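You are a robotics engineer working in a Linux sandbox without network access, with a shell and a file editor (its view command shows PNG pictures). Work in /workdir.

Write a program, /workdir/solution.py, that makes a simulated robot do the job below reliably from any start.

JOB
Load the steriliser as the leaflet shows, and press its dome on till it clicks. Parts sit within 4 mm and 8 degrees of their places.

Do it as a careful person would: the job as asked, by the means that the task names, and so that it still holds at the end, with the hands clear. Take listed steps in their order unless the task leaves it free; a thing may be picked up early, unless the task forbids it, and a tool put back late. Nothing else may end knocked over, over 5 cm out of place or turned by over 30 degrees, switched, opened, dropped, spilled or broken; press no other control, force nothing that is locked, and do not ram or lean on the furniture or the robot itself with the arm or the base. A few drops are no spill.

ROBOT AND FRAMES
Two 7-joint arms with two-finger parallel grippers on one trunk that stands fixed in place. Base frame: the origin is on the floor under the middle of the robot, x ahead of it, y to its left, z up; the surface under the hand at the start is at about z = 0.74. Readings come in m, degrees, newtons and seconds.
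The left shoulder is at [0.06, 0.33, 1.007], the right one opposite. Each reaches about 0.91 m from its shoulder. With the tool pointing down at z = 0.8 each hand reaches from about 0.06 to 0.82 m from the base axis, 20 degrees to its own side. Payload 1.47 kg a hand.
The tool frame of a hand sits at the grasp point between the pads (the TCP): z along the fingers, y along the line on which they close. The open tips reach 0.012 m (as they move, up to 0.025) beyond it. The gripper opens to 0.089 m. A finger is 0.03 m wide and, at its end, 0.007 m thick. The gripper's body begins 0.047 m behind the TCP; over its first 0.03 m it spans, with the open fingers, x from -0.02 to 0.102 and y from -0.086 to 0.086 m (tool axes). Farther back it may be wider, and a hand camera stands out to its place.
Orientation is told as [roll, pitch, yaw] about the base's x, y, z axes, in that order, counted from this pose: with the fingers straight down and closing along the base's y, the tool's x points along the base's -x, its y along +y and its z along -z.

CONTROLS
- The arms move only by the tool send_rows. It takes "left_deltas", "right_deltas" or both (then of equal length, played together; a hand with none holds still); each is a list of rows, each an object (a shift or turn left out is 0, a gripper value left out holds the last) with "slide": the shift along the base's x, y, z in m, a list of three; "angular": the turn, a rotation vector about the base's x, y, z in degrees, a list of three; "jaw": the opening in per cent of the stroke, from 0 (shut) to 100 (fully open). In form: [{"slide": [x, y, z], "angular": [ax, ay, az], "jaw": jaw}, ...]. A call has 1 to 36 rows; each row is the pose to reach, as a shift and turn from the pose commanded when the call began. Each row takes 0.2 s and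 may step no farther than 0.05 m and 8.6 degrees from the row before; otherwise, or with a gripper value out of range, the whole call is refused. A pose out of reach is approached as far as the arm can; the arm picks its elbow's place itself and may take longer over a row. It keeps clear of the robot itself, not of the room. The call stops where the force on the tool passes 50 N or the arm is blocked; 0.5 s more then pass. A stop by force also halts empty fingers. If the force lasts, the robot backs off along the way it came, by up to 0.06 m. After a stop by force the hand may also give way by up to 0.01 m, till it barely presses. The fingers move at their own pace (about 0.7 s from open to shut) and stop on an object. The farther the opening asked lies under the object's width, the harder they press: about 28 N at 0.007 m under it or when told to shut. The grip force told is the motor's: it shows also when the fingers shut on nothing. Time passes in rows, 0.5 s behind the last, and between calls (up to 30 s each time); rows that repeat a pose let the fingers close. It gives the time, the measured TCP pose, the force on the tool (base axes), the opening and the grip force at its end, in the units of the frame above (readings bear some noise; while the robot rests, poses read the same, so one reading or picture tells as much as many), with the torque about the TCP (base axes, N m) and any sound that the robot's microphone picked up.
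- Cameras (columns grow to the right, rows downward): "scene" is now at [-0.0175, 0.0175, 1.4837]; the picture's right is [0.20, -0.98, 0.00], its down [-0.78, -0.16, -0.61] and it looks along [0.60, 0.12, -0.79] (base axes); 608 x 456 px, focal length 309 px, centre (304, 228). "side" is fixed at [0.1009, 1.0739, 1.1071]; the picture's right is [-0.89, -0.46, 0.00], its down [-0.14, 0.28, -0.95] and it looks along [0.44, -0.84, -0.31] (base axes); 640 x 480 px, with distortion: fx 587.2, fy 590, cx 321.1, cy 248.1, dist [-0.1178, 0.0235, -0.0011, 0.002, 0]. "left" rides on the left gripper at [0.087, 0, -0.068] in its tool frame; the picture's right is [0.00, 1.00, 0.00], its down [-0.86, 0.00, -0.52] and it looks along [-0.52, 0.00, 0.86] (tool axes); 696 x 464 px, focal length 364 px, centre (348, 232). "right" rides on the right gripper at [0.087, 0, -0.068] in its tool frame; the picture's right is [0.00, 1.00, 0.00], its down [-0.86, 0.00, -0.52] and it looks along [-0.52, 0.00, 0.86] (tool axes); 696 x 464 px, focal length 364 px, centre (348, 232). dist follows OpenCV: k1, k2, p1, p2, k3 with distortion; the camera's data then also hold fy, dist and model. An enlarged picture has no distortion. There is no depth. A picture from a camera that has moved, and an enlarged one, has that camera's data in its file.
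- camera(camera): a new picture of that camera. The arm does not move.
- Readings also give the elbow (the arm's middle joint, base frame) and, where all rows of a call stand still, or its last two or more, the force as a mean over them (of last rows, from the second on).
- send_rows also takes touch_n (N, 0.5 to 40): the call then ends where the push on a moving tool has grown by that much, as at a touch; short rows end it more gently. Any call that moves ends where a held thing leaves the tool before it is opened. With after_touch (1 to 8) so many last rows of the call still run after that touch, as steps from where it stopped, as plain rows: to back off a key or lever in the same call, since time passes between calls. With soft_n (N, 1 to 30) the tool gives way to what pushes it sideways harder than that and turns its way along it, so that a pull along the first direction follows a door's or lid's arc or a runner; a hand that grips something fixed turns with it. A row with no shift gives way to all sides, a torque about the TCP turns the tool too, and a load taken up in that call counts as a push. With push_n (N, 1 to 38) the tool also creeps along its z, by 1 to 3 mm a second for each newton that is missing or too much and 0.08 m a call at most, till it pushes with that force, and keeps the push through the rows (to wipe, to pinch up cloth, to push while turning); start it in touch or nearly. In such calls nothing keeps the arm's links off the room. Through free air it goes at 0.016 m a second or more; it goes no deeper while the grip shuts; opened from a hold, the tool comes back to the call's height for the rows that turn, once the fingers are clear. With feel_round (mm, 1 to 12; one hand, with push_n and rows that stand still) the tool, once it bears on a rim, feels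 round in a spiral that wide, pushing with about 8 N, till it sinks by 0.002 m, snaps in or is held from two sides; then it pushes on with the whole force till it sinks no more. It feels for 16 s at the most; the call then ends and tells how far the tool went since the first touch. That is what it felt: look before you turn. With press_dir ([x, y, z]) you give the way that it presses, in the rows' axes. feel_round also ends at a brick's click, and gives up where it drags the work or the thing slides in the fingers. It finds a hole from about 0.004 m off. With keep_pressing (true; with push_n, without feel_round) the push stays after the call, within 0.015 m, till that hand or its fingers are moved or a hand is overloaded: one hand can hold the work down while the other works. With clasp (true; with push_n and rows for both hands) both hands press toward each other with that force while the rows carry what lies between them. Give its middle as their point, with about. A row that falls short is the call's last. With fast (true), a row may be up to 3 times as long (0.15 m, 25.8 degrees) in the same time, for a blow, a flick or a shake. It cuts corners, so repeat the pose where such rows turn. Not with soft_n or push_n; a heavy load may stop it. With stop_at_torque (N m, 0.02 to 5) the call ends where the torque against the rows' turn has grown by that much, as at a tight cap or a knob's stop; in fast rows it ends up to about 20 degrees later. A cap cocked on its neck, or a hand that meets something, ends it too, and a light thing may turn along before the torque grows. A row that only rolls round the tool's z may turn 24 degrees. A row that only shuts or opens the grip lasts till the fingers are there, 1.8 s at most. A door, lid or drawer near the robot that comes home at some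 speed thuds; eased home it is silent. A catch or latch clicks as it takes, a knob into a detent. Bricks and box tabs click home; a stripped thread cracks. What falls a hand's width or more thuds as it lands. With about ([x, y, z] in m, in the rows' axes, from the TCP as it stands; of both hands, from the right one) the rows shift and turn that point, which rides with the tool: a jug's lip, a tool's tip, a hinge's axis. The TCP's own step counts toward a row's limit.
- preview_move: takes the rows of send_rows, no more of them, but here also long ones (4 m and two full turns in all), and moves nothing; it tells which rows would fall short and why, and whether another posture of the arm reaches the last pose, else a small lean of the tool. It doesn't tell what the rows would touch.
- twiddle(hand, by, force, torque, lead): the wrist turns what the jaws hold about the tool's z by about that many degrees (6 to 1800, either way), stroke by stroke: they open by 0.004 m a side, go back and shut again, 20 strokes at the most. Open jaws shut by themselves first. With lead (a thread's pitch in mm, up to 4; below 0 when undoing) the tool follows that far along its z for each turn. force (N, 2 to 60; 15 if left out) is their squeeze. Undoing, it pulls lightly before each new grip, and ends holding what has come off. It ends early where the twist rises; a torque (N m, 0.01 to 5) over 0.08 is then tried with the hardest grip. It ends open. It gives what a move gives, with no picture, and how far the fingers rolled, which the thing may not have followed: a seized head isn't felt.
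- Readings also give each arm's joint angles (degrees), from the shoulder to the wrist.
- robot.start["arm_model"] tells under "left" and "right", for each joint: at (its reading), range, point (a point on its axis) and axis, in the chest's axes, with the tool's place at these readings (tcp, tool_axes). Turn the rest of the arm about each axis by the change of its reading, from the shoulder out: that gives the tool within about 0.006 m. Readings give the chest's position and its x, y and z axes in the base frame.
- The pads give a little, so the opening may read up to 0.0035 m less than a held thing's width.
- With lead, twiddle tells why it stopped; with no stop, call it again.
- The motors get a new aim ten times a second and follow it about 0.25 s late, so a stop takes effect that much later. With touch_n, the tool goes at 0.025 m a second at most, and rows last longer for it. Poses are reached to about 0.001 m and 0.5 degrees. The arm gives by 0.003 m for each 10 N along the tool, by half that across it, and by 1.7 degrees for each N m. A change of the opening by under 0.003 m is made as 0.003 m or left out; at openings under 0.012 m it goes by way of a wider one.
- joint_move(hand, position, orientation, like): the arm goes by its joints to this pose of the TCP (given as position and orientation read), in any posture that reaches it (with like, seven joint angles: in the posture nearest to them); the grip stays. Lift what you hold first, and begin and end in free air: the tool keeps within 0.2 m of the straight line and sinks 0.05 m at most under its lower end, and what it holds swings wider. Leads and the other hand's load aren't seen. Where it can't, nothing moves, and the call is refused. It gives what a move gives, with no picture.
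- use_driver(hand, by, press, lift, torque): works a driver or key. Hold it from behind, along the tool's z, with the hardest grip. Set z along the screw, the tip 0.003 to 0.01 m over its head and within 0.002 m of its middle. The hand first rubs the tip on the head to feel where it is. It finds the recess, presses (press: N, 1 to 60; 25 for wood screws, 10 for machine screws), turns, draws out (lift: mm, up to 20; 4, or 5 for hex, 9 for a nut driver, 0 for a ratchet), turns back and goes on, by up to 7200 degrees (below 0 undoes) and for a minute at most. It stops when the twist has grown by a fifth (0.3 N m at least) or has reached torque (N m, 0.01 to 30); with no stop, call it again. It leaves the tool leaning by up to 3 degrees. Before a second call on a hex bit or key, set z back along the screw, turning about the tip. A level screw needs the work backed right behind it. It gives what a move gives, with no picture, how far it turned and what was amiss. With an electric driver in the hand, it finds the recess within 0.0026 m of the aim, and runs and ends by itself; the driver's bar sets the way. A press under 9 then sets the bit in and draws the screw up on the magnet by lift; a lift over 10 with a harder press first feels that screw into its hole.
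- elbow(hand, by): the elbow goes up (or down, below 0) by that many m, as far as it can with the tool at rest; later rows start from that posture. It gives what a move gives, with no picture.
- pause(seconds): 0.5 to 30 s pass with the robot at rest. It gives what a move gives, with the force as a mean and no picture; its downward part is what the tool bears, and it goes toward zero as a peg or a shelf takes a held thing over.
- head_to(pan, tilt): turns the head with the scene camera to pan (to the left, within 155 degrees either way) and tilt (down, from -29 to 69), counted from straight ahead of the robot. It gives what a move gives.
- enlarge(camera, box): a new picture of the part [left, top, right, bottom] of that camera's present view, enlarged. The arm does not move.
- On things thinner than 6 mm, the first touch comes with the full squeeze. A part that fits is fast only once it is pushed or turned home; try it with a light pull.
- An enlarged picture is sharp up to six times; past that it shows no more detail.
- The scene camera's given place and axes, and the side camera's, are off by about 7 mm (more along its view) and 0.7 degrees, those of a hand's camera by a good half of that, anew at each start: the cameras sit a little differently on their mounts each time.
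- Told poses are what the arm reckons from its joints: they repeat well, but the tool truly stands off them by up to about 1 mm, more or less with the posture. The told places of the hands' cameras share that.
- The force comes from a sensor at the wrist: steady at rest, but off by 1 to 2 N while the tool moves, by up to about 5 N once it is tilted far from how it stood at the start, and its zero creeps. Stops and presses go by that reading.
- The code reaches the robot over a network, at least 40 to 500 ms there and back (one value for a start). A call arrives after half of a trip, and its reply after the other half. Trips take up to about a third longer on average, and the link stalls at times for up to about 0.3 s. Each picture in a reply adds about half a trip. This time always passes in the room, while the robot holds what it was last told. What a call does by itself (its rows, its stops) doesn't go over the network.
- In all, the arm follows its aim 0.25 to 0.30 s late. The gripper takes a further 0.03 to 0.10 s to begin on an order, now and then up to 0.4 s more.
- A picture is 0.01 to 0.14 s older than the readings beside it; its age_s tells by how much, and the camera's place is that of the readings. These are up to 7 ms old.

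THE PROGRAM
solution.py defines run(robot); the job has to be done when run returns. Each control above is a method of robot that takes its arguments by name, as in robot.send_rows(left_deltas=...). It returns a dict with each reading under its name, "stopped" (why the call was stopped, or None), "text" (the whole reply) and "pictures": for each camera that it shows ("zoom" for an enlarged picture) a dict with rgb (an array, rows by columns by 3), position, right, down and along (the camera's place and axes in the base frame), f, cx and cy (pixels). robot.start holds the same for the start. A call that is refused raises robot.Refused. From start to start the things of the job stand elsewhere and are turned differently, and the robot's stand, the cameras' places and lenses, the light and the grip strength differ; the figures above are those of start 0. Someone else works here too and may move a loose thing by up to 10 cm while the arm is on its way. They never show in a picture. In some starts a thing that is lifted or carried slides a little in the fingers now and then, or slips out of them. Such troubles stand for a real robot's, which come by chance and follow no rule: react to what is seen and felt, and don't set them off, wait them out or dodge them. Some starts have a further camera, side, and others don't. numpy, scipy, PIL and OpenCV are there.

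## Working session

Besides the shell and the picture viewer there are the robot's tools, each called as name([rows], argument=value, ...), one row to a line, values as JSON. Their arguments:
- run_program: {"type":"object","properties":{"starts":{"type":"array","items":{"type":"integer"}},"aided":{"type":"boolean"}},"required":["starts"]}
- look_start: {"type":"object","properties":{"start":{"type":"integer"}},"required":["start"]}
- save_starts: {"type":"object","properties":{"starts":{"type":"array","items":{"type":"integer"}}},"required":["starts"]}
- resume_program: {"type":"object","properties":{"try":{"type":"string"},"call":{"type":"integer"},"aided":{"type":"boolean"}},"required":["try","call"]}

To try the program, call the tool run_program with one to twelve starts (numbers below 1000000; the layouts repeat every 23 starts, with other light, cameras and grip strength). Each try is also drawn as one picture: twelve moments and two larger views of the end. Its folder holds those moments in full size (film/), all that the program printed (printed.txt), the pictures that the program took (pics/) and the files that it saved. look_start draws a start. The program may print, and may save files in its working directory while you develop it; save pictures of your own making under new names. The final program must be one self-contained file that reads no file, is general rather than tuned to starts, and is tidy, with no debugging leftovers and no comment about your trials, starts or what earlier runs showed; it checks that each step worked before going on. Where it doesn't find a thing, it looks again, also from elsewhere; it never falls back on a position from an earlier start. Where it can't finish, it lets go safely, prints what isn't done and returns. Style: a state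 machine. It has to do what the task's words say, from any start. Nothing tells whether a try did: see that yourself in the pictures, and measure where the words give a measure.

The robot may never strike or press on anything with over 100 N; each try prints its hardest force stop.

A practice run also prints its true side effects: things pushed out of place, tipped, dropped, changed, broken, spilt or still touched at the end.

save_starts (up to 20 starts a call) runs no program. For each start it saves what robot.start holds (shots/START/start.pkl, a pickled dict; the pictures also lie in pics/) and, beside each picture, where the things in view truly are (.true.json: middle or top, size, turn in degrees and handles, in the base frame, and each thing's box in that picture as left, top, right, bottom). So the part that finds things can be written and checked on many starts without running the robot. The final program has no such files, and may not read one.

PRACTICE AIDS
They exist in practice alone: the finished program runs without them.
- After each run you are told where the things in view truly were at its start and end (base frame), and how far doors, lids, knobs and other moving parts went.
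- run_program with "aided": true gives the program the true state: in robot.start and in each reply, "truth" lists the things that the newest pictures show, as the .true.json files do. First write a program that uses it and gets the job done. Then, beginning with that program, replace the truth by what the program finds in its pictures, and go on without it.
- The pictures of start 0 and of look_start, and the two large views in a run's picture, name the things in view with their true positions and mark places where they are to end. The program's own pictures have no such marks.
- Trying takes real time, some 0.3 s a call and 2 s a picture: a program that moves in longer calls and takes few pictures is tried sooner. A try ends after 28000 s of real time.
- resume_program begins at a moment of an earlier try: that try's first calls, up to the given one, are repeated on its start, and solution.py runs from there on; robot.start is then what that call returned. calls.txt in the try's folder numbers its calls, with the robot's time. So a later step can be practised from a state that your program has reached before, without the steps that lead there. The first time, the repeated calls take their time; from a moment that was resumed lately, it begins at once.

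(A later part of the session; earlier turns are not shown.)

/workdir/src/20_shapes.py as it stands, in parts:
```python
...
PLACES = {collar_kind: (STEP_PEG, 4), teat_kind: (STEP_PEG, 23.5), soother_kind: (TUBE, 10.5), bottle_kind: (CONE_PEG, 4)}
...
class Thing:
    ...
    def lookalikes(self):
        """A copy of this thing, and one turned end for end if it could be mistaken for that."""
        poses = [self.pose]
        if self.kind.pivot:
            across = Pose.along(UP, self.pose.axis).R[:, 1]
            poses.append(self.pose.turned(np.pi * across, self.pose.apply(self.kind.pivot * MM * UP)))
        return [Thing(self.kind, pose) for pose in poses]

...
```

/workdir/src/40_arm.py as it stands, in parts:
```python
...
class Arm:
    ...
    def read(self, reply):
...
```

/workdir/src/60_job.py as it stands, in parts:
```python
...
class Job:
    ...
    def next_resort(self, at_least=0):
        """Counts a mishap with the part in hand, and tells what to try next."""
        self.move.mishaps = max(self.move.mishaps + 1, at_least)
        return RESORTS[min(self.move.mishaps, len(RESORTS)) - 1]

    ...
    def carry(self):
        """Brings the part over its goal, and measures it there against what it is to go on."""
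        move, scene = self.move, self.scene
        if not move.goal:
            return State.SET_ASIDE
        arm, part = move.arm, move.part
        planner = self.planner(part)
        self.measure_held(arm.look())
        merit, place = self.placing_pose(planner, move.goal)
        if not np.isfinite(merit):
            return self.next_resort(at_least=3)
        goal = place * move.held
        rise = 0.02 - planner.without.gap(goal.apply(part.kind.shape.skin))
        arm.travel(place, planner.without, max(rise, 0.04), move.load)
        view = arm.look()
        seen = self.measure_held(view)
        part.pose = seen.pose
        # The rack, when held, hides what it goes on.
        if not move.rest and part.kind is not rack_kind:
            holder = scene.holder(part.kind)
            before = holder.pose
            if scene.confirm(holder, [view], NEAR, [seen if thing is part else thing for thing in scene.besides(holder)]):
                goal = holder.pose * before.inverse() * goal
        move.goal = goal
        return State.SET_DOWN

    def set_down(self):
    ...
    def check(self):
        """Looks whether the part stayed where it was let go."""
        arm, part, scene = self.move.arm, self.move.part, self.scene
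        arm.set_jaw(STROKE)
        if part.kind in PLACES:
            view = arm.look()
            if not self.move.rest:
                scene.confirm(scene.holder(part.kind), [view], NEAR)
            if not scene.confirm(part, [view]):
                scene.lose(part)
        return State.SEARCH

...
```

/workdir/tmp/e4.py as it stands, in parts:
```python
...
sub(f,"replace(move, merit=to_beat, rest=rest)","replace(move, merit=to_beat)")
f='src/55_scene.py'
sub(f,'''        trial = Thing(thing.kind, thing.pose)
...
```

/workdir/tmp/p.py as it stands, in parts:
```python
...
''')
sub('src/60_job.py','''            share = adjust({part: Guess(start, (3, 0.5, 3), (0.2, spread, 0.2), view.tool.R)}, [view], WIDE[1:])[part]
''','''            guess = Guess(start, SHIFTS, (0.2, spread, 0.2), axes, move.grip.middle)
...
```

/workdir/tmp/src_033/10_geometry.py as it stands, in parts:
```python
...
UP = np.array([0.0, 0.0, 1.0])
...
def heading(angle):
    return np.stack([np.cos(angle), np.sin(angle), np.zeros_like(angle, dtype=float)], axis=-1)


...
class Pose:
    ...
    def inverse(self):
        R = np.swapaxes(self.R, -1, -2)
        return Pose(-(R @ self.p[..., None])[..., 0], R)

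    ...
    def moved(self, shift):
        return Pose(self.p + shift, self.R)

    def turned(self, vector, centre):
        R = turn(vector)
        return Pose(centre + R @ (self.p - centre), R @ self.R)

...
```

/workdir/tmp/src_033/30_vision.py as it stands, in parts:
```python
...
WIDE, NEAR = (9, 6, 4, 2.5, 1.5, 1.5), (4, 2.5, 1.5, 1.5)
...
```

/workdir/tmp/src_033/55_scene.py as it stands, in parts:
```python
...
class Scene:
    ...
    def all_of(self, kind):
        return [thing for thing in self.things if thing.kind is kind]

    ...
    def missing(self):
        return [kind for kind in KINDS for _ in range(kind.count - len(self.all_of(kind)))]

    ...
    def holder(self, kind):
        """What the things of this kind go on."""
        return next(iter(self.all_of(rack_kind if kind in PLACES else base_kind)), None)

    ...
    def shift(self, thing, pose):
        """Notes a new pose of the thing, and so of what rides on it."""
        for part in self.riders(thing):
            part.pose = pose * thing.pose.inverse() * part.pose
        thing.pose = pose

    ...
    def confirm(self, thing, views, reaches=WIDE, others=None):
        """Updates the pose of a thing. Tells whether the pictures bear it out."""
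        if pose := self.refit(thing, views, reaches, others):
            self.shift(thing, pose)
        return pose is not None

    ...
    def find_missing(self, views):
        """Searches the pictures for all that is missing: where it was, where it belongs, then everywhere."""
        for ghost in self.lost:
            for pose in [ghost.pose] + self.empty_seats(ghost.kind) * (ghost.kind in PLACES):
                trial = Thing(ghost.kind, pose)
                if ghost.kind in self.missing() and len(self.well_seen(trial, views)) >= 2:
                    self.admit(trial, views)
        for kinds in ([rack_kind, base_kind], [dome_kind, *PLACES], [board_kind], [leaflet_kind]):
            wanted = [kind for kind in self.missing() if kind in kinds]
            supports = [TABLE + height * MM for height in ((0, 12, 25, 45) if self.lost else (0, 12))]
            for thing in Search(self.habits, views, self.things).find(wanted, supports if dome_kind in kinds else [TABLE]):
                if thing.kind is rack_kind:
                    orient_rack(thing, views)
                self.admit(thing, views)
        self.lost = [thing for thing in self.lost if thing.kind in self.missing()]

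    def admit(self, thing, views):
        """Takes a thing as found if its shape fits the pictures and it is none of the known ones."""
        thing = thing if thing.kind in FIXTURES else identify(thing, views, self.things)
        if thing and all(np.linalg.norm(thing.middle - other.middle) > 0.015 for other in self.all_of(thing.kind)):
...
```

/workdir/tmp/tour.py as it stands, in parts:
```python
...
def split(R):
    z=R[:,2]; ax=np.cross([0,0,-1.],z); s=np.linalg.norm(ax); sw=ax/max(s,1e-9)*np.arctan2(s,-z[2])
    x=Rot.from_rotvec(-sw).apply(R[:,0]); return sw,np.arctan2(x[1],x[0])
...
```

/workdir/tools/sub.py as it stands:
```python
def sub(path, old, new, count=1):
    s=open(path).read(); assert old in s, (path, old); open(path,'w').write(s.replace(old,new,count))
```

```bash
cd /workdir && cat src/30_vision.py src/35_search.py
```

```text
# ---------------------------------------------------------------- pictures

# For each colour, the mix of red, green and blue that is high on it and low on all the others.
CHANNELS = np.array([[0, -1, 1], [1, -1.3, 0.3], [0.5, 0.5, -1], [-0.75, 1, -0.25], [0.33, 0.34, 0.33], [0, 0, 0]])
HUES = {PURPLE: (36, 95, 0.16), PINK: (-8, 33, 0.24), AMBER: (-80, -28, 0.30), GREEN: (-178, -120, 0.17)}


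class Mount:
    """What is known of one camera: how it truly sits against its told place, and how it shows the table."""
    SPREAD = np.repeat([4 * MM, 0.6 * DEGREE], 3)

    def __init__(self):
        self.error = np.zeros(6)
        self.grey = None


class View:
    """One picture of a hand's camera, with the tool pose and the opening at which it was taken.

    Its error is how far the arm stood off its told pose, which adds to the error of the mount.
    """
    SPREAD = np.repeat([0.5 * MM, 0.1 * DEGREE], 3)

    def __init__(self, picture, mount, tool, width):
        axes = np.column_stack([picture["right"], picture["down"], picture["along"]])
        self.told = Pose(np.array(picture["position"], float), Rotation.from_matrix(axes).as_matrix())
        self.focal, self.centre = picture["f"], np.array([picture["cx"], picture["cy"]]) - 0.5
        self.mount, self.error, self.tool, self.fingers = mount, np.zeros(6), tool, finger_blocks(width)
        rgb = np.asarray(picture["rgb"], np.float32)
        self.height, self.width = rgb.shape[:2]
        if mount.grey is None:
            mount.grey = self._table_colour(rgb)
        self.image = rgb / mount.grey
        self.labels, self.hints = self._labels(1.0), self._labels(0.65)
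        self.open = self._outside_fingers()

    @property
    def camera(self):
        error = self.mount.error + self.error
        return self.told * Pose(error[:3], turn(error[3:]))

    def project(self, points):
        seen = self.camera.local(points)
        return self.centre + self.focal * seen[..., :2] / np.maximum(seen[..., 2:], 1e-3)

    def rays(self, pixels):
        flat = (np.asarray(pixels, float) - self.centre) / self.focal
        return unit(np.concatenate([flat, np.ones_like(flat[..., :1])], axis=-1) @ self.camera.R.T)

    def at_height(self, pixels, height):
        eye, rays = self.camera.p, self.rays(pixels)
        return eye + rays * ((height - eye[2]) / np.minimum(rays[..., 2], -1e-3))[..., None]

    def shows(self, points, others=()):
        """Which of the points are in the picture, and behind neither a finger nor one of the other things."""
        pixels, eye = self.project(points), self.camera.p
        shown = np.all((pixels > 3) & (pixels < np.array([self.width, self.height]) - 4), axis=-1)
        shown &= ~np.any([block.hides(self.tool.local(eye), self.tool.local(points)) for block in self.fingers], axis=0)
        for other in others:
            shown[shown] = ~other.hides(eye, points[shown])
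        return shown

    def sample(self, pixels):
        pixels = pixels.astype(np.float32)
        return cv2.remap(self.image, pixels[..., 0], pixels[..., 1], cv2.INTER_LINEAR, borderMode=cv2.BORDER_REPLICATE)

    def index(self, pixels):
        """Rows and columns of the pixels, those outside put on the picture's frame."""
        pixels = np.clip(np.rint(pixels), 0, [self.width - 1, self.height - 1]).astype(int)
        return pixels[..., 1], pixels[..., 0]

    def _table_colour(self, rgb):
        x, y = np.meshgrid(np.arange(0.5, 0.9, 0.01), np.arange(-0.4, 0.65, 0.01))
        points = np.column_stack([x.ravel(), y.ravel(), np.full(x.size, TABLE)])
        colours = cv2.blur(rgb, (5, 5))[self.index(self.project(points[self.shows(points)]))] + 1
        code = np.log(np.column_stack([colours[:, 1] ** 0.3, colours[:, 0] / colours[:, 1], colours[:, 2] / colours[:, 1]]))
        near = np.linalg.norm(code[::10, None] - code, axis=-1) < 0.05
        dark = colours[::10, 1] < np.percentile(colours[:, 1], 70)
        return np.median(colours[near[np.argmax(near.sum(axis=1) * dark)]], axis=0)

    def _labels(self, strictness):
        image = cv2.GaussianBlur(self.image, (0, 0), 0.7)
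        light = image.mean(axis=2)
        red, blue = image[..., 0] - image[..., 1], image[..., 2] - image[..., 1]
        hue, strength = np.degrees(np.arctan2(blue, red)), np.hypot(red, blue) / (light + 0.25)
        bright = max(1.45, 0.4 + 0.53 * np.percentile(light, 98))
        labels = np.where((light > bright) & (strength < 0.2), WHITE, NOTHING).astype(np.uint8)
        for colour, (low, high, least) in HUES.items():
            labels[(hue > low) & (hue < high) & (strength > strictness * least)] = colour
        return labels

    def _outside_fingers(self):
        mask = np.zeros((self.height, self.width), np.uint8)
        for block in self.fingers:
            corners = np.clip(self.project(self.tool.apply(block.surface(1.0))), -5000, 5000)
            cv2.fillConvexPoly(mask, cv2.convexHull(corners.astype(np.int32)), 1)
        mask = cv2.dilate(mask, np.ones((9, 9), np.uint8))
        mask[[0, -1]] = mask[:, [0, -1]] = 1
        return mask == 0

    def blobs(self, mask, least):
        """Middles and areas, in pixels, of the connected parts of a mask."""
        _, _, stats, middles = cv2.connectedComponentsWithStats(mask.astype(np.uint8))
        keep = stats[1:, cv2.CC_STAT_AREA] >= least
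        return middles[1:][keep], stats[1:, cv2.CC_STAT_AREA][keep]

    def holes(self, plate):
        """Pixels at the middles of the dark round holes that this picture shows in a green plate at that pose."""
        height = abs((plate.p - self.camera.p) @ plate.axis)
        size = int(np.clip(10 * MM * self.focal / height, 5, 61)) | 1
        disc = cv2.getStructuringElement(cv2.MORPH_ELLIPSE, (size, size))
        light = cv2.GaussianBlur(self.image[..., 1], (0, 0), 0.6)
        depth = 1 - light / np.maximum(cv2.morphologyEx(light, cv2.MORPH_CLOSE, disc), 0.2)
        in_green = cv2.morphologyEx((self.labels == GREEN).astype(np.uint8), cv2.MORPH_CLOSE, disc) > 0
        count, parts = cv2.connectedComponents(((depth > 0.3) & in_green).astype(np.uint8))
        rows, columns = np.nonzero(parts)
        part, weight = parts[rows, columns], np.minimum(depth[rows, columns], 0.6) - 0.25
        total = np.maximum(np.bincount(part, weight, count), 1e-9)
        middles = np.column_stack([np.bincount(part, weight * c, count) / total for c in (columns, rows)])[1:]
        rays = self.rays(middles)
        slant = np.maximum(np.abs(rays @ plate.axis), 0.05)
        area = np.bincount(part, minlength=count)[1:] * (height / self.focal) ** 2 * (rays @ self.camera.axis / slant) ** 3
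        radius = np.sqrt(area / np.pi)
        return middles[(radius > 1.4 * MM) & (radius < 4 * MM)]


# ---------------------------------------------------------------- measuring poses

@dataclass
class Marks:
    """Points of a thing, each found to lie a gap off its expected place, across the line of sight."""
    points: np.ndarray
    normals: np.ndarray
    gaps: np.ndarray
    sought: int


def visible_edges(thing, view, others):
    """Points, normals and colours of the thing's colour borders that the picture should show, and their share of all."""
    unsquash = np.linalg.inv(thing.squash)
    points, normals, colours = thing.kind.shape.edges(thing.pose.local(view.camera.p) @ unsquash)
    points, normals = thing.pose.apply(points @ thing.squash), unit(normals @ unsquash) @ thing.pose.R.T
    plain = (colours != WHITE) | (thing.kind is base_kind)
    keep = plain & view.shows(points + 0.7 * MM * normals) & view.shows(points - 0.7 * MM * normals, others)
    return points[keep], normals[keep], colours[keep], keep.sum() / max(plain.sum(), 1)


def edge_marks(thing, view, reach, others):
    """Looks along each expected colour border for the true one, up to reach away."""
    points, normals, colours, _ = visible_edges(thing, view, others)
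    if not len(points):
        return Marks(points, normals, np.zeros(0), 0)
    step = max(0.5 * view.camera.local(thing.middle)[2] / view.focal, 0.12 * MM)
    half = int(np.ceil(reach / step)) + 4
    offsets = step * np.arange(-half, half + 1)
    pixels = view.project(points[:, None] + offsets[:, None] * normals[:, None])
    profile = view.sample(pixels)
    profile = (profile[:, :-2] + profile[:, 1:-1] + profile[:, 2:]) / 3
    sides = np.stack([profile[:, :-4], profile[:, 4:]])
    tint, light = dot(sides, CHANNELS[colours][:, None]), sides.mean(axis=-1)
    fading = np.where(colours == WHITE, 0.88, 0.62)[:, None]
    fades = (tint[1] < fading * tint[0]) | (tint[1] / (light[1] + 0.1) < fading * tint[0] / (light[0] + 0.1))
    likely = fades & (view.hints[view.index(pixels[:, :-6])] == colours[:, None])
    drop = np.hypot(tint[0] - tint[1], 0.5 * (np.sqrt(light[0]) - np.sqrt(light[1])))
    clear = colours == CLEAR
    drop[clear] = 0.6 * (np.linalg.norm(sides[0] - sides[1], axis=-1) / (light.mean(axis=0) + 0.5))[clear]
    likely[clear] = True
    peak = (drop[:, 1:-1] >= drop[:, :-2]) & (drop[:, 1:-1] > drop[:, 2:])
    merit = (np.minimum(drop, 0.4) * likely)[:, 1:-1] * peak * np.exp(-0.5 * (offsets[4:-4] / reach) ** 2)
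    found = np.nonzero(merit.max(axis=1) > 0.04)[0]
    best = merit[found].argmax(axis=1)
    before, at, after = (drop[found, best + k] for k in range(3))
    gaps = offsets[best + 4] + 0.5 * step * (before - after) / (before - 2 * at + after)
    return Marks(points[found], normals[found], gaps, len(points))


def hole_marks(rack, view, reach, others, holes):
    """Pairs the rack's holes with those in the picture; each pair gives a mark in two directions."""
    points = rack.pose.apply(RACK_HOLES)
    points = points[view.shows(points, others)]
    if not len(points) or not len(holes):
        return Marks(points[:0], points[:0], np.zeros(0), 2 * len(points))
    sight = points - view.camera.p
    misses = view.rays(holes) * np.linalg.norm(sight, axis=1)[:, None, None] - sight[:, None]
    misses = misses[np.arange(len(points)), np.linalg.norm(misses, axis=-1).argmin(axis=1)]
    found = np.linalg.norm(misses, axis=1) < reach
    across = unit(np.cross(sight[found], view.camera.R[:, 1]))
    normals = np.concatenate([across, unit(np.cross(sight[found], across))])
    return Marks(np.tile(points[found], (2, 1)), normals, dot(normals, np.tile(misses[found], (2, 1))), 2 * len(points))


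@dataclass
class Guess:
    """A pose and how far it may be off: shifts (mm) and turns (degrees) along and about the given axes.

    It turns about the pivot, a point of the thing; about its middle if none is given.
    """
    pose: Pose
    shifts: tuple
    turns: tuple
    axes: np.ndarray = field(default_factory=lambda: np.eye(3))
    pivot: np.ndarray = None

    def terms(self, thing):
        pivot = thing.kind.shape.middle if self.pivot is None else self.pivot
        frame, lever = np.kron(np.eye(2), self.axes), np.eye(6)
        lever[:3, 3:] = np.cross(thing.pose.apply(pivot) - thing.middle, np.eye(3))
        spread = np.concatenate([np.array(self.shifts) * MM, np.radians(self.turns)])
        weights = lever.T @ frame / spread ** 2 @ frame.T
        off = np.concatenate([thing.pose.apply(pivot) - self.pose.apply(pivot),
                              Rotation.from_matrix(thing.pose.R @ self.pose.R.T).as_rotvec()])
        return weights @ lever, -weights @ off


WIDE, NEAR = (9, 6, 4, 2.5, 1.5, 1.5), (4, 2.5, 1.5, 1.5)


def adjust(guesses, views, reaches=NEAR, others=(), unsure=(), by_holes=True):
    """Fits the things (a dict of thing: guess), and the unsure mounts and views, to the pictures; others may hide them.

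    Returns for each thing the share of its expected marks that the pictures bear out.
    """
    things = list(guesses)
    size = 6 * (len(things) + len(unsure))
    holes = {view: view.holes(thing.pose) for thing in things for view in views if thing.kind is rack_kind and by_holes}
    shares = {}
    for reach in np.array(reaches) * MM:
        rows, gaps, weights, scales = [np.zeros((0, size))], [np.zeros(0)], [np.zeros(0)], [np.zeros(0)]
        information, pull = np.zeros((size, size)), np.zeros(size)
        for i, thing in enumerate(things):
            slot = slice(6 * i, 6 * i + 6)
            information[slot, slot], pull[slot] = guesses[thing].terms(thing)
            borne_out = sought = 0
            for view in views:
                camera = view.camera
                distance = np.linalg.norm(thing.middle - camera.p)
                if distance > 0.75 or camera.local(thing.middle)[2] < 0.03:
                    continue
                noise = 0.15 * MM + 0.25 * distance / view.focal
                if thing.kind is rack_kind and by_holes:
                    marks, worth = hole_marks(thing, view, max(reach, 2.5 * MM), others, holes[view]), 30
                else:
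                    marks, worth = edge_marks(thing, view, reach, others), 12
                borne_out += np.sum(np.abs(marks.gaps) < 0.4 * MM + 1.5 * noise)
                sought += marks.sought
                row = np.zeros((len(marks.gaps), size))
                row[:, slot] = np.hstack([marks.normals, np.cross(marks.points - thing.middle, marks.normals)])
                for k, source in enumerate(unsure, len(things)):
                    if source in (view, view.mount):
                        lever = np.cross(marks.points - camera.p, marks.normals)
                        row[:, 6 * k:6 * k + 6] = -np.hstack([marks.normals @ camera.R, lever @ camera.R])
                rows.append(row)
                gaps.append(marks.gaps)
                weights.append(np.full(len(row), min(1, worth / max(marks.sought, 1)) / noise ** 2))
                scales.append(np.full(len(row), max(1.5 * noise, 0.3 * reach)))
            shares[thing] = borne_out / max(sought, 12)
        for k, source in enumerate(unsure, len(things)):
            slot = slice(6 * k, 6 * k + 6)
            information[slot, slot], pull[slot] = np.diag(source.SPREAD ** -2), -source.error / source.SPREAD ** 2
        rows, gaps, weights, scales = map(np.concatenate, (rows, gaps, weights, scales))
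        change = np.zeros(size)
        for slack in (3, 1.5, 1, 1):
            trust = weights / (1 + ((gaps - rows @ change) / (slack * scales)) ** 2) ** 2
            change = np.linalg.solve(information + rows.T * trust @ rows, pull + rows.T * trust @ gaps)
        for thing, step in zip(things, change.reshape(-1, 6)):
            thing.pose = thing.pose.turned(step[3:], thing.middle).moved(step[:3])
        for source, step in zip(unsure, change.reshape(-1, 6)[len(things):]):
            source.error = source.error + step
    return shares


def stood_up(thing, on_table=False):
    """The thing's pose with its axis made exactly vertical about its middle, and put on the table if that is asked."""
    pose = thing.pose.turned(swing(thing.pose.axis, np.sign(thing.pose.axis[2]) * UP), thing.middle)
    return pose.moved((TABLE - pose.p[2] - thing.kind.shape.lowest(pose.axis)) * UP) if on_table else pose
< truncated lines 276-285 >
...) < 3.5 * MM
            guess = Guess(stood_up(start, on_table), (10, 10, 0.4 if on_table else 6), (0.1, 0.1, 15))
            upright_share = adjust({upright: guess}, views, NEAR, others)[upright]
            if upright_share > 0.85 * share:
                thing.pose = upright.pose
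                return upright_share
    return share


def identify(thing, views, others, doubt=1.0):
    """The thing as measured; or turned end for end, or standing, if that fits better by the factor. None if nothing fits."""
    trials = thing.lookalikes()
    if thing.kind.shape.size < 0.04 and abs(thing.pose.axis[2]) < 0.99:
        trials += Thing(thing.kind, thing.pose.turned(swing(thing.pose.axis, UP), thing.middle)).lookalikes()
    shares = np.array([measure(trial, views, WIDE[1:], others) for trial in trials])
    best = np.argmax(shares / np.where(np.arange(len(shares)), doubt, 1))
    return trials[best] if shares[best] > thing.kind.least_share else None


def shows_through(part, colour, view):
    """Whether the picture shows that colour of the part where it should be, pale as the dome makes it."""
    points, normals, colours, _ = visible_edges(part, view, ())
    inner = (points - 2.5 * MM * normals)[colours == colour]
    if len(inner) < 8:
        return False
    pixels = view.sample(view.project(inner)[None])[0]
    return np.median(pixels @ CHANNELS[colour] / pixels.mean(axis=1)) > 0.06


def orient_rack(rack, views):
    """Finds the rack's turn: from its holes up to an eighth of a turn, then from its two dark tubes."""
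    plate = rack.pose.moved(4 * MM * UP)
    spots = np.concatenate([view.at_height(view.holes(plate), plate.p[2]) for view in views]) - plate.p
    spots = spots[np.linalg.norm(spots, axis=1) < RACK.radius]
    if len(spots) < 6:
        return
    yaws = np.radians(np.arange(0, 45, 1.5))
    shifts = MM * np.array([(x, y, 0) for x in range(-8, 9, 2) for y in range(-8, 9, 2)])
    trials = [Pose.flat(*shift, yaw) for yaw in yaws for shift in shifts]
    misses = [np.linalg.norm((trial.apply(RACK_HOLES) - spots[:, None])[..., :2], axis=-1).min(axis=1) for trial in trials]
    best = trials[np.argmax(np.exp(-(np.array(misses) / (2.5 * MM)) ** 2).sum(axis=1))]
    rack.pose = best.moved(rack.pose.p)
    adjust({rack: Guess(rack.pose, (10, 10, 2), (1, 1, 10))}, views)
    mouths = rack.pose.apply(STATION_SPOTS + 34 * MM * UP)
    darkness = np.zeros(8)
    for view in views:
        seen = view.shows(mouths) & (view.labels[view.index(view.project(mouths))] != AMBER)
        if seen.sum() >= 5:
            light = view.sample(view.project(mouths)[None])[0, :, 1]
            darkness += np.where(seen, 1 - light / np.median(light[seen]), 0)
    tubes = np.array([station is TUBE for station in STATIONS])
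    eighths = np.argmax([darkness @ np.roll(tubes, k) for k in range(8)])
    rack.pose = rack.pose.turned(np.radians(45 * eighths) * rack.pose.axis, rack.pose.p)
# ---------------------------------------------------------------- finding things

class Stencil:
    """Points where a thing shows its colours (weighted by area) and a fringe where it does not (negative)."""

    def __init__(self, points, colours, weights, revolves):
        self.points, self.colours, self.weights = np.array(points), np.array(colours), np.array(weights)
        self.revolves = revolves

    @staticmethod
    def of_lathe(shape, colours, fringe):
        """One set of points for every ten degrees between the line of sight and the axis."""
        sets = []
        for polar in np.radians(np.clip(np.arange(0, 181, 10), 2, 178)):
            toward = np.array([np.sin(polar), 0, np.cos(polar)])
            eye = shape.middle + 0.4 * toward
            ticks = np.linspace(-1.1, 1.1, 90) * shape.size
            u, v = (t.ravel()[:, None] for t in np.meshgrid(ticks, ticks))
            rays = -0.4 * toward + u * np.array([0, 1, 0]) + v * np.cross(toward, [0, 1, 0])
            seen, depth = shape.cast(eye, rays)
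            hits = np.nonzero(np.isin(seen, colours))[0]
            area = max(len(hits), 1) * (ticks[1] - ticks[0]) ** 2 / MM ** 2
            border, normals, border_colours = shape.edges(eye)
            border = border + fringe * normals
            beside = shape.cast(eye, border - eye)[0]
            outside = np.nonzero(np.isin(border_colours, colours[:2]) & (beside != border_colours))[0]
            if not len(hits) or not len(outside):
                sets.append((np.zeros((110, 3)), np.zeros(110, int), np.zeros(110)))
                continue
            shuffle = np.random.default_rng(0).permutation
            hits, outside = np.resize(shuffle(hits), 80), np.resize(shuffle(outside), 30)
            sets.append((np.concatenate([eye + rays[hits] * depth[hits, None], border[outside]]),
                         np.concatenate([seen[hits], border_colours[outside]]),
                         np.concatenate([np.full(80, area / 80), np.full(30, -0.6 * area / 30)])))
        return Stencil(*zip(*sets), revolves=True)

    @staticmethod
    def of_sheet(inside, outside, area):
        weights = [area / len(inside)] * len(inside) + [-area / len(outside)] * len(outside)
        return Stencil([np.concatenate([inside, outside])], [[WHITE] * len(weights)], [weights], revolves=False)

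    def placed(self, middles, axes, shape, eye):
        """The points, colours and weights for many poses. For a sheet, the axes are its x axes."""
        if self.revolves:
            toward = unit(eye - middles)
            which = np.rint(angle_between(toward, axes) / 10).astype(int)
            z = axes
            x = unit(toward - dot(toward, z)[:, None] * z + 1e-9)
        else:
            which, x, z = np.zeros(len(axes), int), axes, np.broadcast_to(UP, axes.shape)
        frames = np.stack([x, np.cross(z, x), z], axis=1)
        return middles[:, None] + (self.points[which] - shape.middle) @ frames, self.colours[which], self.weights[which]


@dataclass
class Habit:
    """How a kind of thing looks and lies; anchors (radius, height in mm) are the middles of its coloured patches."""
    stencil: Stencil
    axes: np.ndarray
    colour: int = WHITE
    anchors: list = ()
    least_fill: float = 0.6


def make_habits():
    along, side = np.linspace(-180, 180, 13), np.linspace(15, 135, 5)
    board = Stencil.of_sheet(
        MM * np.concatenate([grid([-28, -12, 12, 28], along, [9]), grid([-18, -6, 6, 18], [-191, -186, 186, 191], [9])]),
        MM * np.concatenate([grid([-50, -38, 38, 50], along, [6]), grid([-18, -6, 6, 18], [-210, -201, 201, 210], [6])]), 25000)
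    leaflet = Stencil.of_sheet(
        CARD.apply(MM * np.concatenate([grid([0], along, [6, 14]), grid([0], [-203, -195, 195, 203], side)])),
        np.concatenate([MM * grid([-10], along, [0]), CARD.apply(MM * grid([0], [-220, 220], side))]), 40000)
    return {
        collar_kind: Habit(Stencil.of_lathe(COLLAR, [PURPLE], 3 * MM), directions([0, 35, 90, 180], 12), PURPLE, [(0, 10)]),
        teat_kind: Habit(Stencil.of_lathe(TEAT, [AMBER], 3 * MM), directions([0, 45, 110], 12), AMBER, [(0, 12)]),
        soother_kind: Habit(Stencil.of_lathe(SOOTHER, [PINK, AMBER, WHITE], 3 * MM), directions([0, 40, 60, 129, 180], 12),
                            PINK, [(0, 28)], 0.5),
        bottle_kind: Habit(Stencil.of_lathe(BOTTLE, [PURPLE], 4 * MM), directions([0, 90], 24), PURPLE,
                           [(19, 34), (19, 100)], 0.25),
        dome_kind: Habit(Stencil.of_lathe(DOME, [GREEN], 4 * MM), UP[None], least_fill=0.3),
        rack_kind: Habit(Stencil.of_lathe(RACK, [GREEN], 6 * MM), UP[None], least_fill=0.35),
        base_kind: Habit(Stencil.of_lathe(BASE, [WHITE], 8 * MM), UP[None], least_fill=0.4),
        board_kind: Habit(board, heading(np.radians(np.arange(-90, 90, 7.5))), least_fill=0.4),
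        leaflet_kind: Habit(leaflet, heading(np.radians(np.arange(-40, 41, 8))), least_fill=0.4),
    }


class Search:
    """Looks for things in a set of pictures; pixels that a known thing accounts for count no more."""
    FIELD = np.array([[0.22, -0.72], [1.2, 0.85]])

    def __init__(self, habits, views, known=()):
        self.habits, self.views = habits, views
        self.free = [view.open.copy() for view in views]
        self.random = np.random.default_rng(1)
        for thing in known:
            self.account_for(thing)

    def account_for(self, thing):
        shape = thing.kind.shape
        colours = [WHITE, *shape.colours] if isinstance(shape, Lathe) else [PURPLE, PINK, AMBER, GREEN, WHITE]
        outline = np.concatenate([pose.apply(body.surface(0.02)) for body, pose in thing.bodies()])
        for view, free in zip(self.views, self.free):
            ahead = outline[view.camera.local(outline)[:, 2] > 0.02]
            if len(ahead):
                mask = np.zeros(free.shape, np.uint8)
                cv2.fillConvexPoly(mask, cv2.convexHull(np.clip(view.project(ahead), -5000, 5000).astype(np.int32)), 1)
                free[(cv2.dilate(mask, np.ones((7, 7), np.uint8)) > 0) & np.isin(view.labels, colours)] = False

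    def rate(self, kind, middles, axes):
        """For many poses: how much of its colours each accounts for (mm², less if it is ill filled), and its fill."""
        habit = self.habits[kind]
        hit, seen, spilt = np.zeros((3, len(middles)))
        for view, free in zip(self.views, self.free):
            for part in np.array_split(np.arange(len(middles)), len(middles) // 2000 + 1):
                points, colours, weights = habit.stencil.placed(middles[part], axes[part], kind.shape, view.camera.p)
                where = view.index(view.project(points))
                nearness = np.minimum(1, 0.45 / np.linalg.norm(middles[part] - view.camera.p, axis=1)) ** 2
                weights = weights * free[where] * nearness[:, None]
                match = view.labels[where] == colours
                seen[part] += np.maximum(weights, 0).sum(axis=1)
                hit[part] += (np.maximum(weights, 0) * match).sum(axis=1)
                spilt[part] -= (np.minimum(weights, 0) * match).sum(axis=1)
        area = np.maximum(hit - spilt, 0)
        fill = area / np.maximum(seen, 100)
        return area * fill, fill

    def seeds(self, kind, supports):
        """Poses worth trying: at each blob of the kind's colour, or for a large thing all over the table."""
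        habit, shape = self.habits[kind], kind.shape
        middles, axes = [np.zeros((0, 3))], [np.zeros((0, 3))]
        for support in supports:
            if habit.anchors:
                heights = support - shape.lowest(habit.axes)
                for view, free in zip(self.views, self.free):
                    pixels = view.blobs((view.labels == habit.colour) & free, 15)[0][:, None]
                    back = -view.rays(pixels)
                    outward = unit(back - dot(back, habit.axes)[..., None] * habit.axes)
                    for radius, height in np.array(habit.anchors) * MM:
                        patch = radius * outward + height * habit.axes
                        origins = view.at_height(pixels, heights + patch[..., 2]) - patch
                        middles.append((origins + shape.middle[2] * habit.axes).reshape(-1, 3))
                        axes.append(np.tile(habit.axes, (len(pixels), 1)))
            else:
                pitch = 0.015 if habit.stencil.revolves else 0.025
                spots = grid(*(np.arange(a, b, pitch) for a, b in self.FIELD.T), [support + shape.middle[2]])
                middles.append(np.repeat(spots, len(habit.axes), axis=0))
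                axes.append(np.tile(habit.axes, (len(spots), 1)))
        middles, axes = np.concatenate(middles), np.concatenate(axes)
        keep = np.all((middles[:, :2] > self.FIELD[0]) & (middles[:, :2] < self.FIELD[1]), axis=1)
        return middles[keep], axes[keep]

    def polish(self, kind, middle, axis):
        """Climbs to the best pose near by."""
        habit = self.habits[kind]
        tumbles = habit.stencil.revolves and len(habit.axes) > 1
        shifts, lean = np.diag([1, 1, 0.5 * tumbles]) * (7 if habit.anchors else 12) * MM, 0.15 * tumbles
        if not habit.stencil.revolves:
            shifts, lean = np.array([12 * axis, 50 * np.cross(UP, axis), 0 * UP]) * MM, np.array([0.06, 0.06, 0])
        elif kind is bottle_kind:
            lean = np.array([0.12, 0.12, 0.03]) * (abs(axis[2]) < 0.9)
        for scale in 0.72 ** np.arange(8 if habit.anchors else 11):
            noise = self.random.normal(size=(2, 70, 3)) * scale
            noise[:, 0] = 0
            middles, axes = middle + noise[0] @ shifts, unit(axis + noise[1] * lean)
            if habit.stencil.revolves:
                floor = TABLE - 2 * MM - kind.shape.lowest(axes) + kind.shape.middle[2] * axes[:, 2]
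                middles[:, 2] = np.maximum(middles[:, 2], floor)
            merits, fills = self.rate(kind, middles, axes)
            best = np.argmax(merits)
            middle, axis = middles[best], axes[best]
        return merits[best], fills[best], middle, axis

    def best_of(self, kind, middles, axes):
        """Tries each way of lying at the most promising spots; gives the merit and pose of the best, or None."""
        merits = self.rate(kind, middles, axes)[0]
        offers = []
        for _ in range(3):
            if not np.any(merits > 20):
                break
            near = np.linalg.norm(middles - middles[np.argmax(merits)], axis=1) < max(0.02, 0.3 * kind.shape.size)
            for slope in np.unique(axes[near & (merits > 0.3 * merits.max()), 2]):
                seed = np.argmax(merits * near * (axes[:, 2] == slope))
                offers.append(self.polish(kind, middles[seed], axes[seed]))
            merits[near] = 0
        offers = [offer for offer in offers if offer[0] > 100 and offer[1] > self.habits[kind].least_fill]
        if not offers:
            return None
        merit, _, middle, axis = max(offers, key=lambda offer: offer[0])
        pose = Pose.along(middle, axis) if self.habits[kind].stencil.revolves else Pose.flat(*middle, bearing(axis))
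        return merit, Thing(kind, pose.moved(-pose.R @ kind.shape.middle))

    def find(self, wanted, supports):
        """Looks for the kinds in the list (one entry a thing) and takes the plainest first."""
        wanted, found = list(wanted), []
        pools = {kind: self.seeds(kind, supports) for kind in dict.fromkeys(wanted)}
        offers = {kind: self.best_of(kind, *pool) for kind, pool in pools.items()}
        while any(offers.values()):
            thing = max(filter(None, offers.values()), key=lambda offer: offer[0])[1]
            self.account_for(thing)
            found.append(thing)
            wanted.remove(thing.kind)
            for kind, offer in offers.items():
                if offer and (kind is thing.kind or np.linalg.norm(offer[1].middle - thing.middle) < 0.15):
                    offers[kind] = self.best_of(kind, *pools[kind]) if kind in wanted else None
        return found
```

```bash
cd /workdir && grep -l 'TRUTH.* base is at' runs/0*/printed.txt | head -30; for f in $(grep -l 'TRUTH.* base is at' runs/0*/printed.txt); do grep -m2 'TRUTH.* base is at' $f | sed "s|^|$f|"; done | cut -c1-140; ls runs | wc -l
python3 - <<'E'
import glob,re,collections
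c=collections.defaultdict(list)
for f in sorted(glob.glob('/workdir/runs/0[23][0-9]_*/printed.txt')):
    L=open(f).read().split('\n'); kind=None
    for i,l in enumerate(L):
        m=re.match(r'\s+held#(\d+) (\w+)',l)
        if m and i+1<len(L):
            m2=re.match(r'\s+fit#%s (rack|base) .* s([\d.]+)'%m[1],L[i+1])
            if m2: c[m[2]].append((float(m2[2]),f.split('/')[3],m[1]))
for k,v in c.items(): v.sort(); print(k,len(v),v[:7])
E
```

```text
runs/035_start220/printed.txt
runs/035_start220/printed.txt    TRUTH#478 base is at [0.693, 0.12, 0.761] T0
runs/035_start220/printed.txt    TRUTH#574 base is at [0.691, 0.135, 0.761] T0
175
collar 248 [(0.62, '033_start218', '116'), (0.67, '022_start65', '94'), (0.67, '033_start215', '208'), (0.67, '033_start218', '511'), (0.67, '035_start227', '495'), (0.71, '021_start23', '107'), (0.71, '021_start24', '117')]
teat 264 [(0.67, '032_start201', '162'), (0.72, '021_start42', '191'), (0.72, '031_start88', '172'), (0.73, '021_start40', '201'), (0.75, '029_start44', '155'), (0.75, '031_start103', '159'), (0.75, '035_start212', '363')]
soother 172 [(0.5, '035_start226', '758'), (0.67, '021_start40', '234'), (0.67, '032_start207', '252'), (0.67, '032_start209', '318'), (0.67, '035_start227', '868'), (0.71, '022_start50', '231'), (0.75, '032_start201', '245')]
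bottle 147 [(0.33, '029_start68', '324'), (0.42, '029_start45', '332'), (0.5, '021_start27', '269'), (0.5, '021_start39', '288'), (0.5, '021_start39', '309'), (0.5, '021_start39', '345'), (0.5, '021_start39', '380')]
dome 36 [(0.24, '032_start202', '368'), (0.27, '029_start70', '424'), (0.31, '022_start55', '362'), (0.33, '031_start88', '381'), (0.33, '032_start203', '386'), (0.34, '032_start206', '394'), (0.35, '022_start65', '364')]
```

```bash
cd /workdir && cp -r src tmp/src_035 && python3 - <<'E'
import sys; sys.path.insert(0,'tools')
from sub import sub
sub('src/60_job.py','''                goal = holder.pose * before.inverse() * goal
''','''                goal = holder.pose * before.inverse() * goal
            elif part.kind in PLACES:
                return self.next_resort(at_least=3)
''')
sub('src/60_job.py','''            if not self.move.rest:
                scene.confirm(scene.holder(part.kind), [view], NEAR)
''','''            if not self.move.rest and not scene.confirm(scene.holder(part.kind), [view], NEAR):
                self.in_doubt = True
''')
sub('src/55_scene.py','''        self.lost = [thing for thing in self.lost if thing.kind in self.missing()]
''','''        self.lost = [thing for thing in self.lost if thing.kind in self.missing()]
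        # A collar that carries a teat is the right way up, though the teat hides its top.
        for collar in self.all_of(collar_kind):
            collar.pose = next(filter(self.bears_teat, collar.lookalikes()), collar).pose
''')
E
cat > tmp/shove.py <<'E'
# ---- test: the believed place of the steriliser is shifted, as if it had been shoved
_rng=np.random.default_rng(); _when=[collar_kind,teat_kind,soother_kind,soother_kind,bottle_kind,bottle_kind][_rng.integers(6)]; _skip=[_rng.integers(2)]
_ap=Job.approach
def _shove(self):
    if self.move.part.kind is _when and not self.move.rest and _skip:
        if _skip[0]: _skip[0]-=1
        else:
            _skip.pop(); sc=self.scene; base=sc.all_of(base_kind)[0]
            d=_rng.uniform(.01,.05)*heading(_rng.uniform(0,6.28)); pose=base.pose.turned(_rng.uniform(-.2,.2)*UP,base.pose.p).moved(d)
            self.move.goal=pose*base.pose.inverse()*self.move.goal; sc.shift(base,pose); print('approach interrupted: SHOVED',(d*1000).round())
    return _ap(self)
Job.approach=_shove
E
./build.sh tmp/dev.py tmp/shove.py && awk 'length>130{print FILENAME": "FNR}' src/*.py
```

```text
(no output)
```

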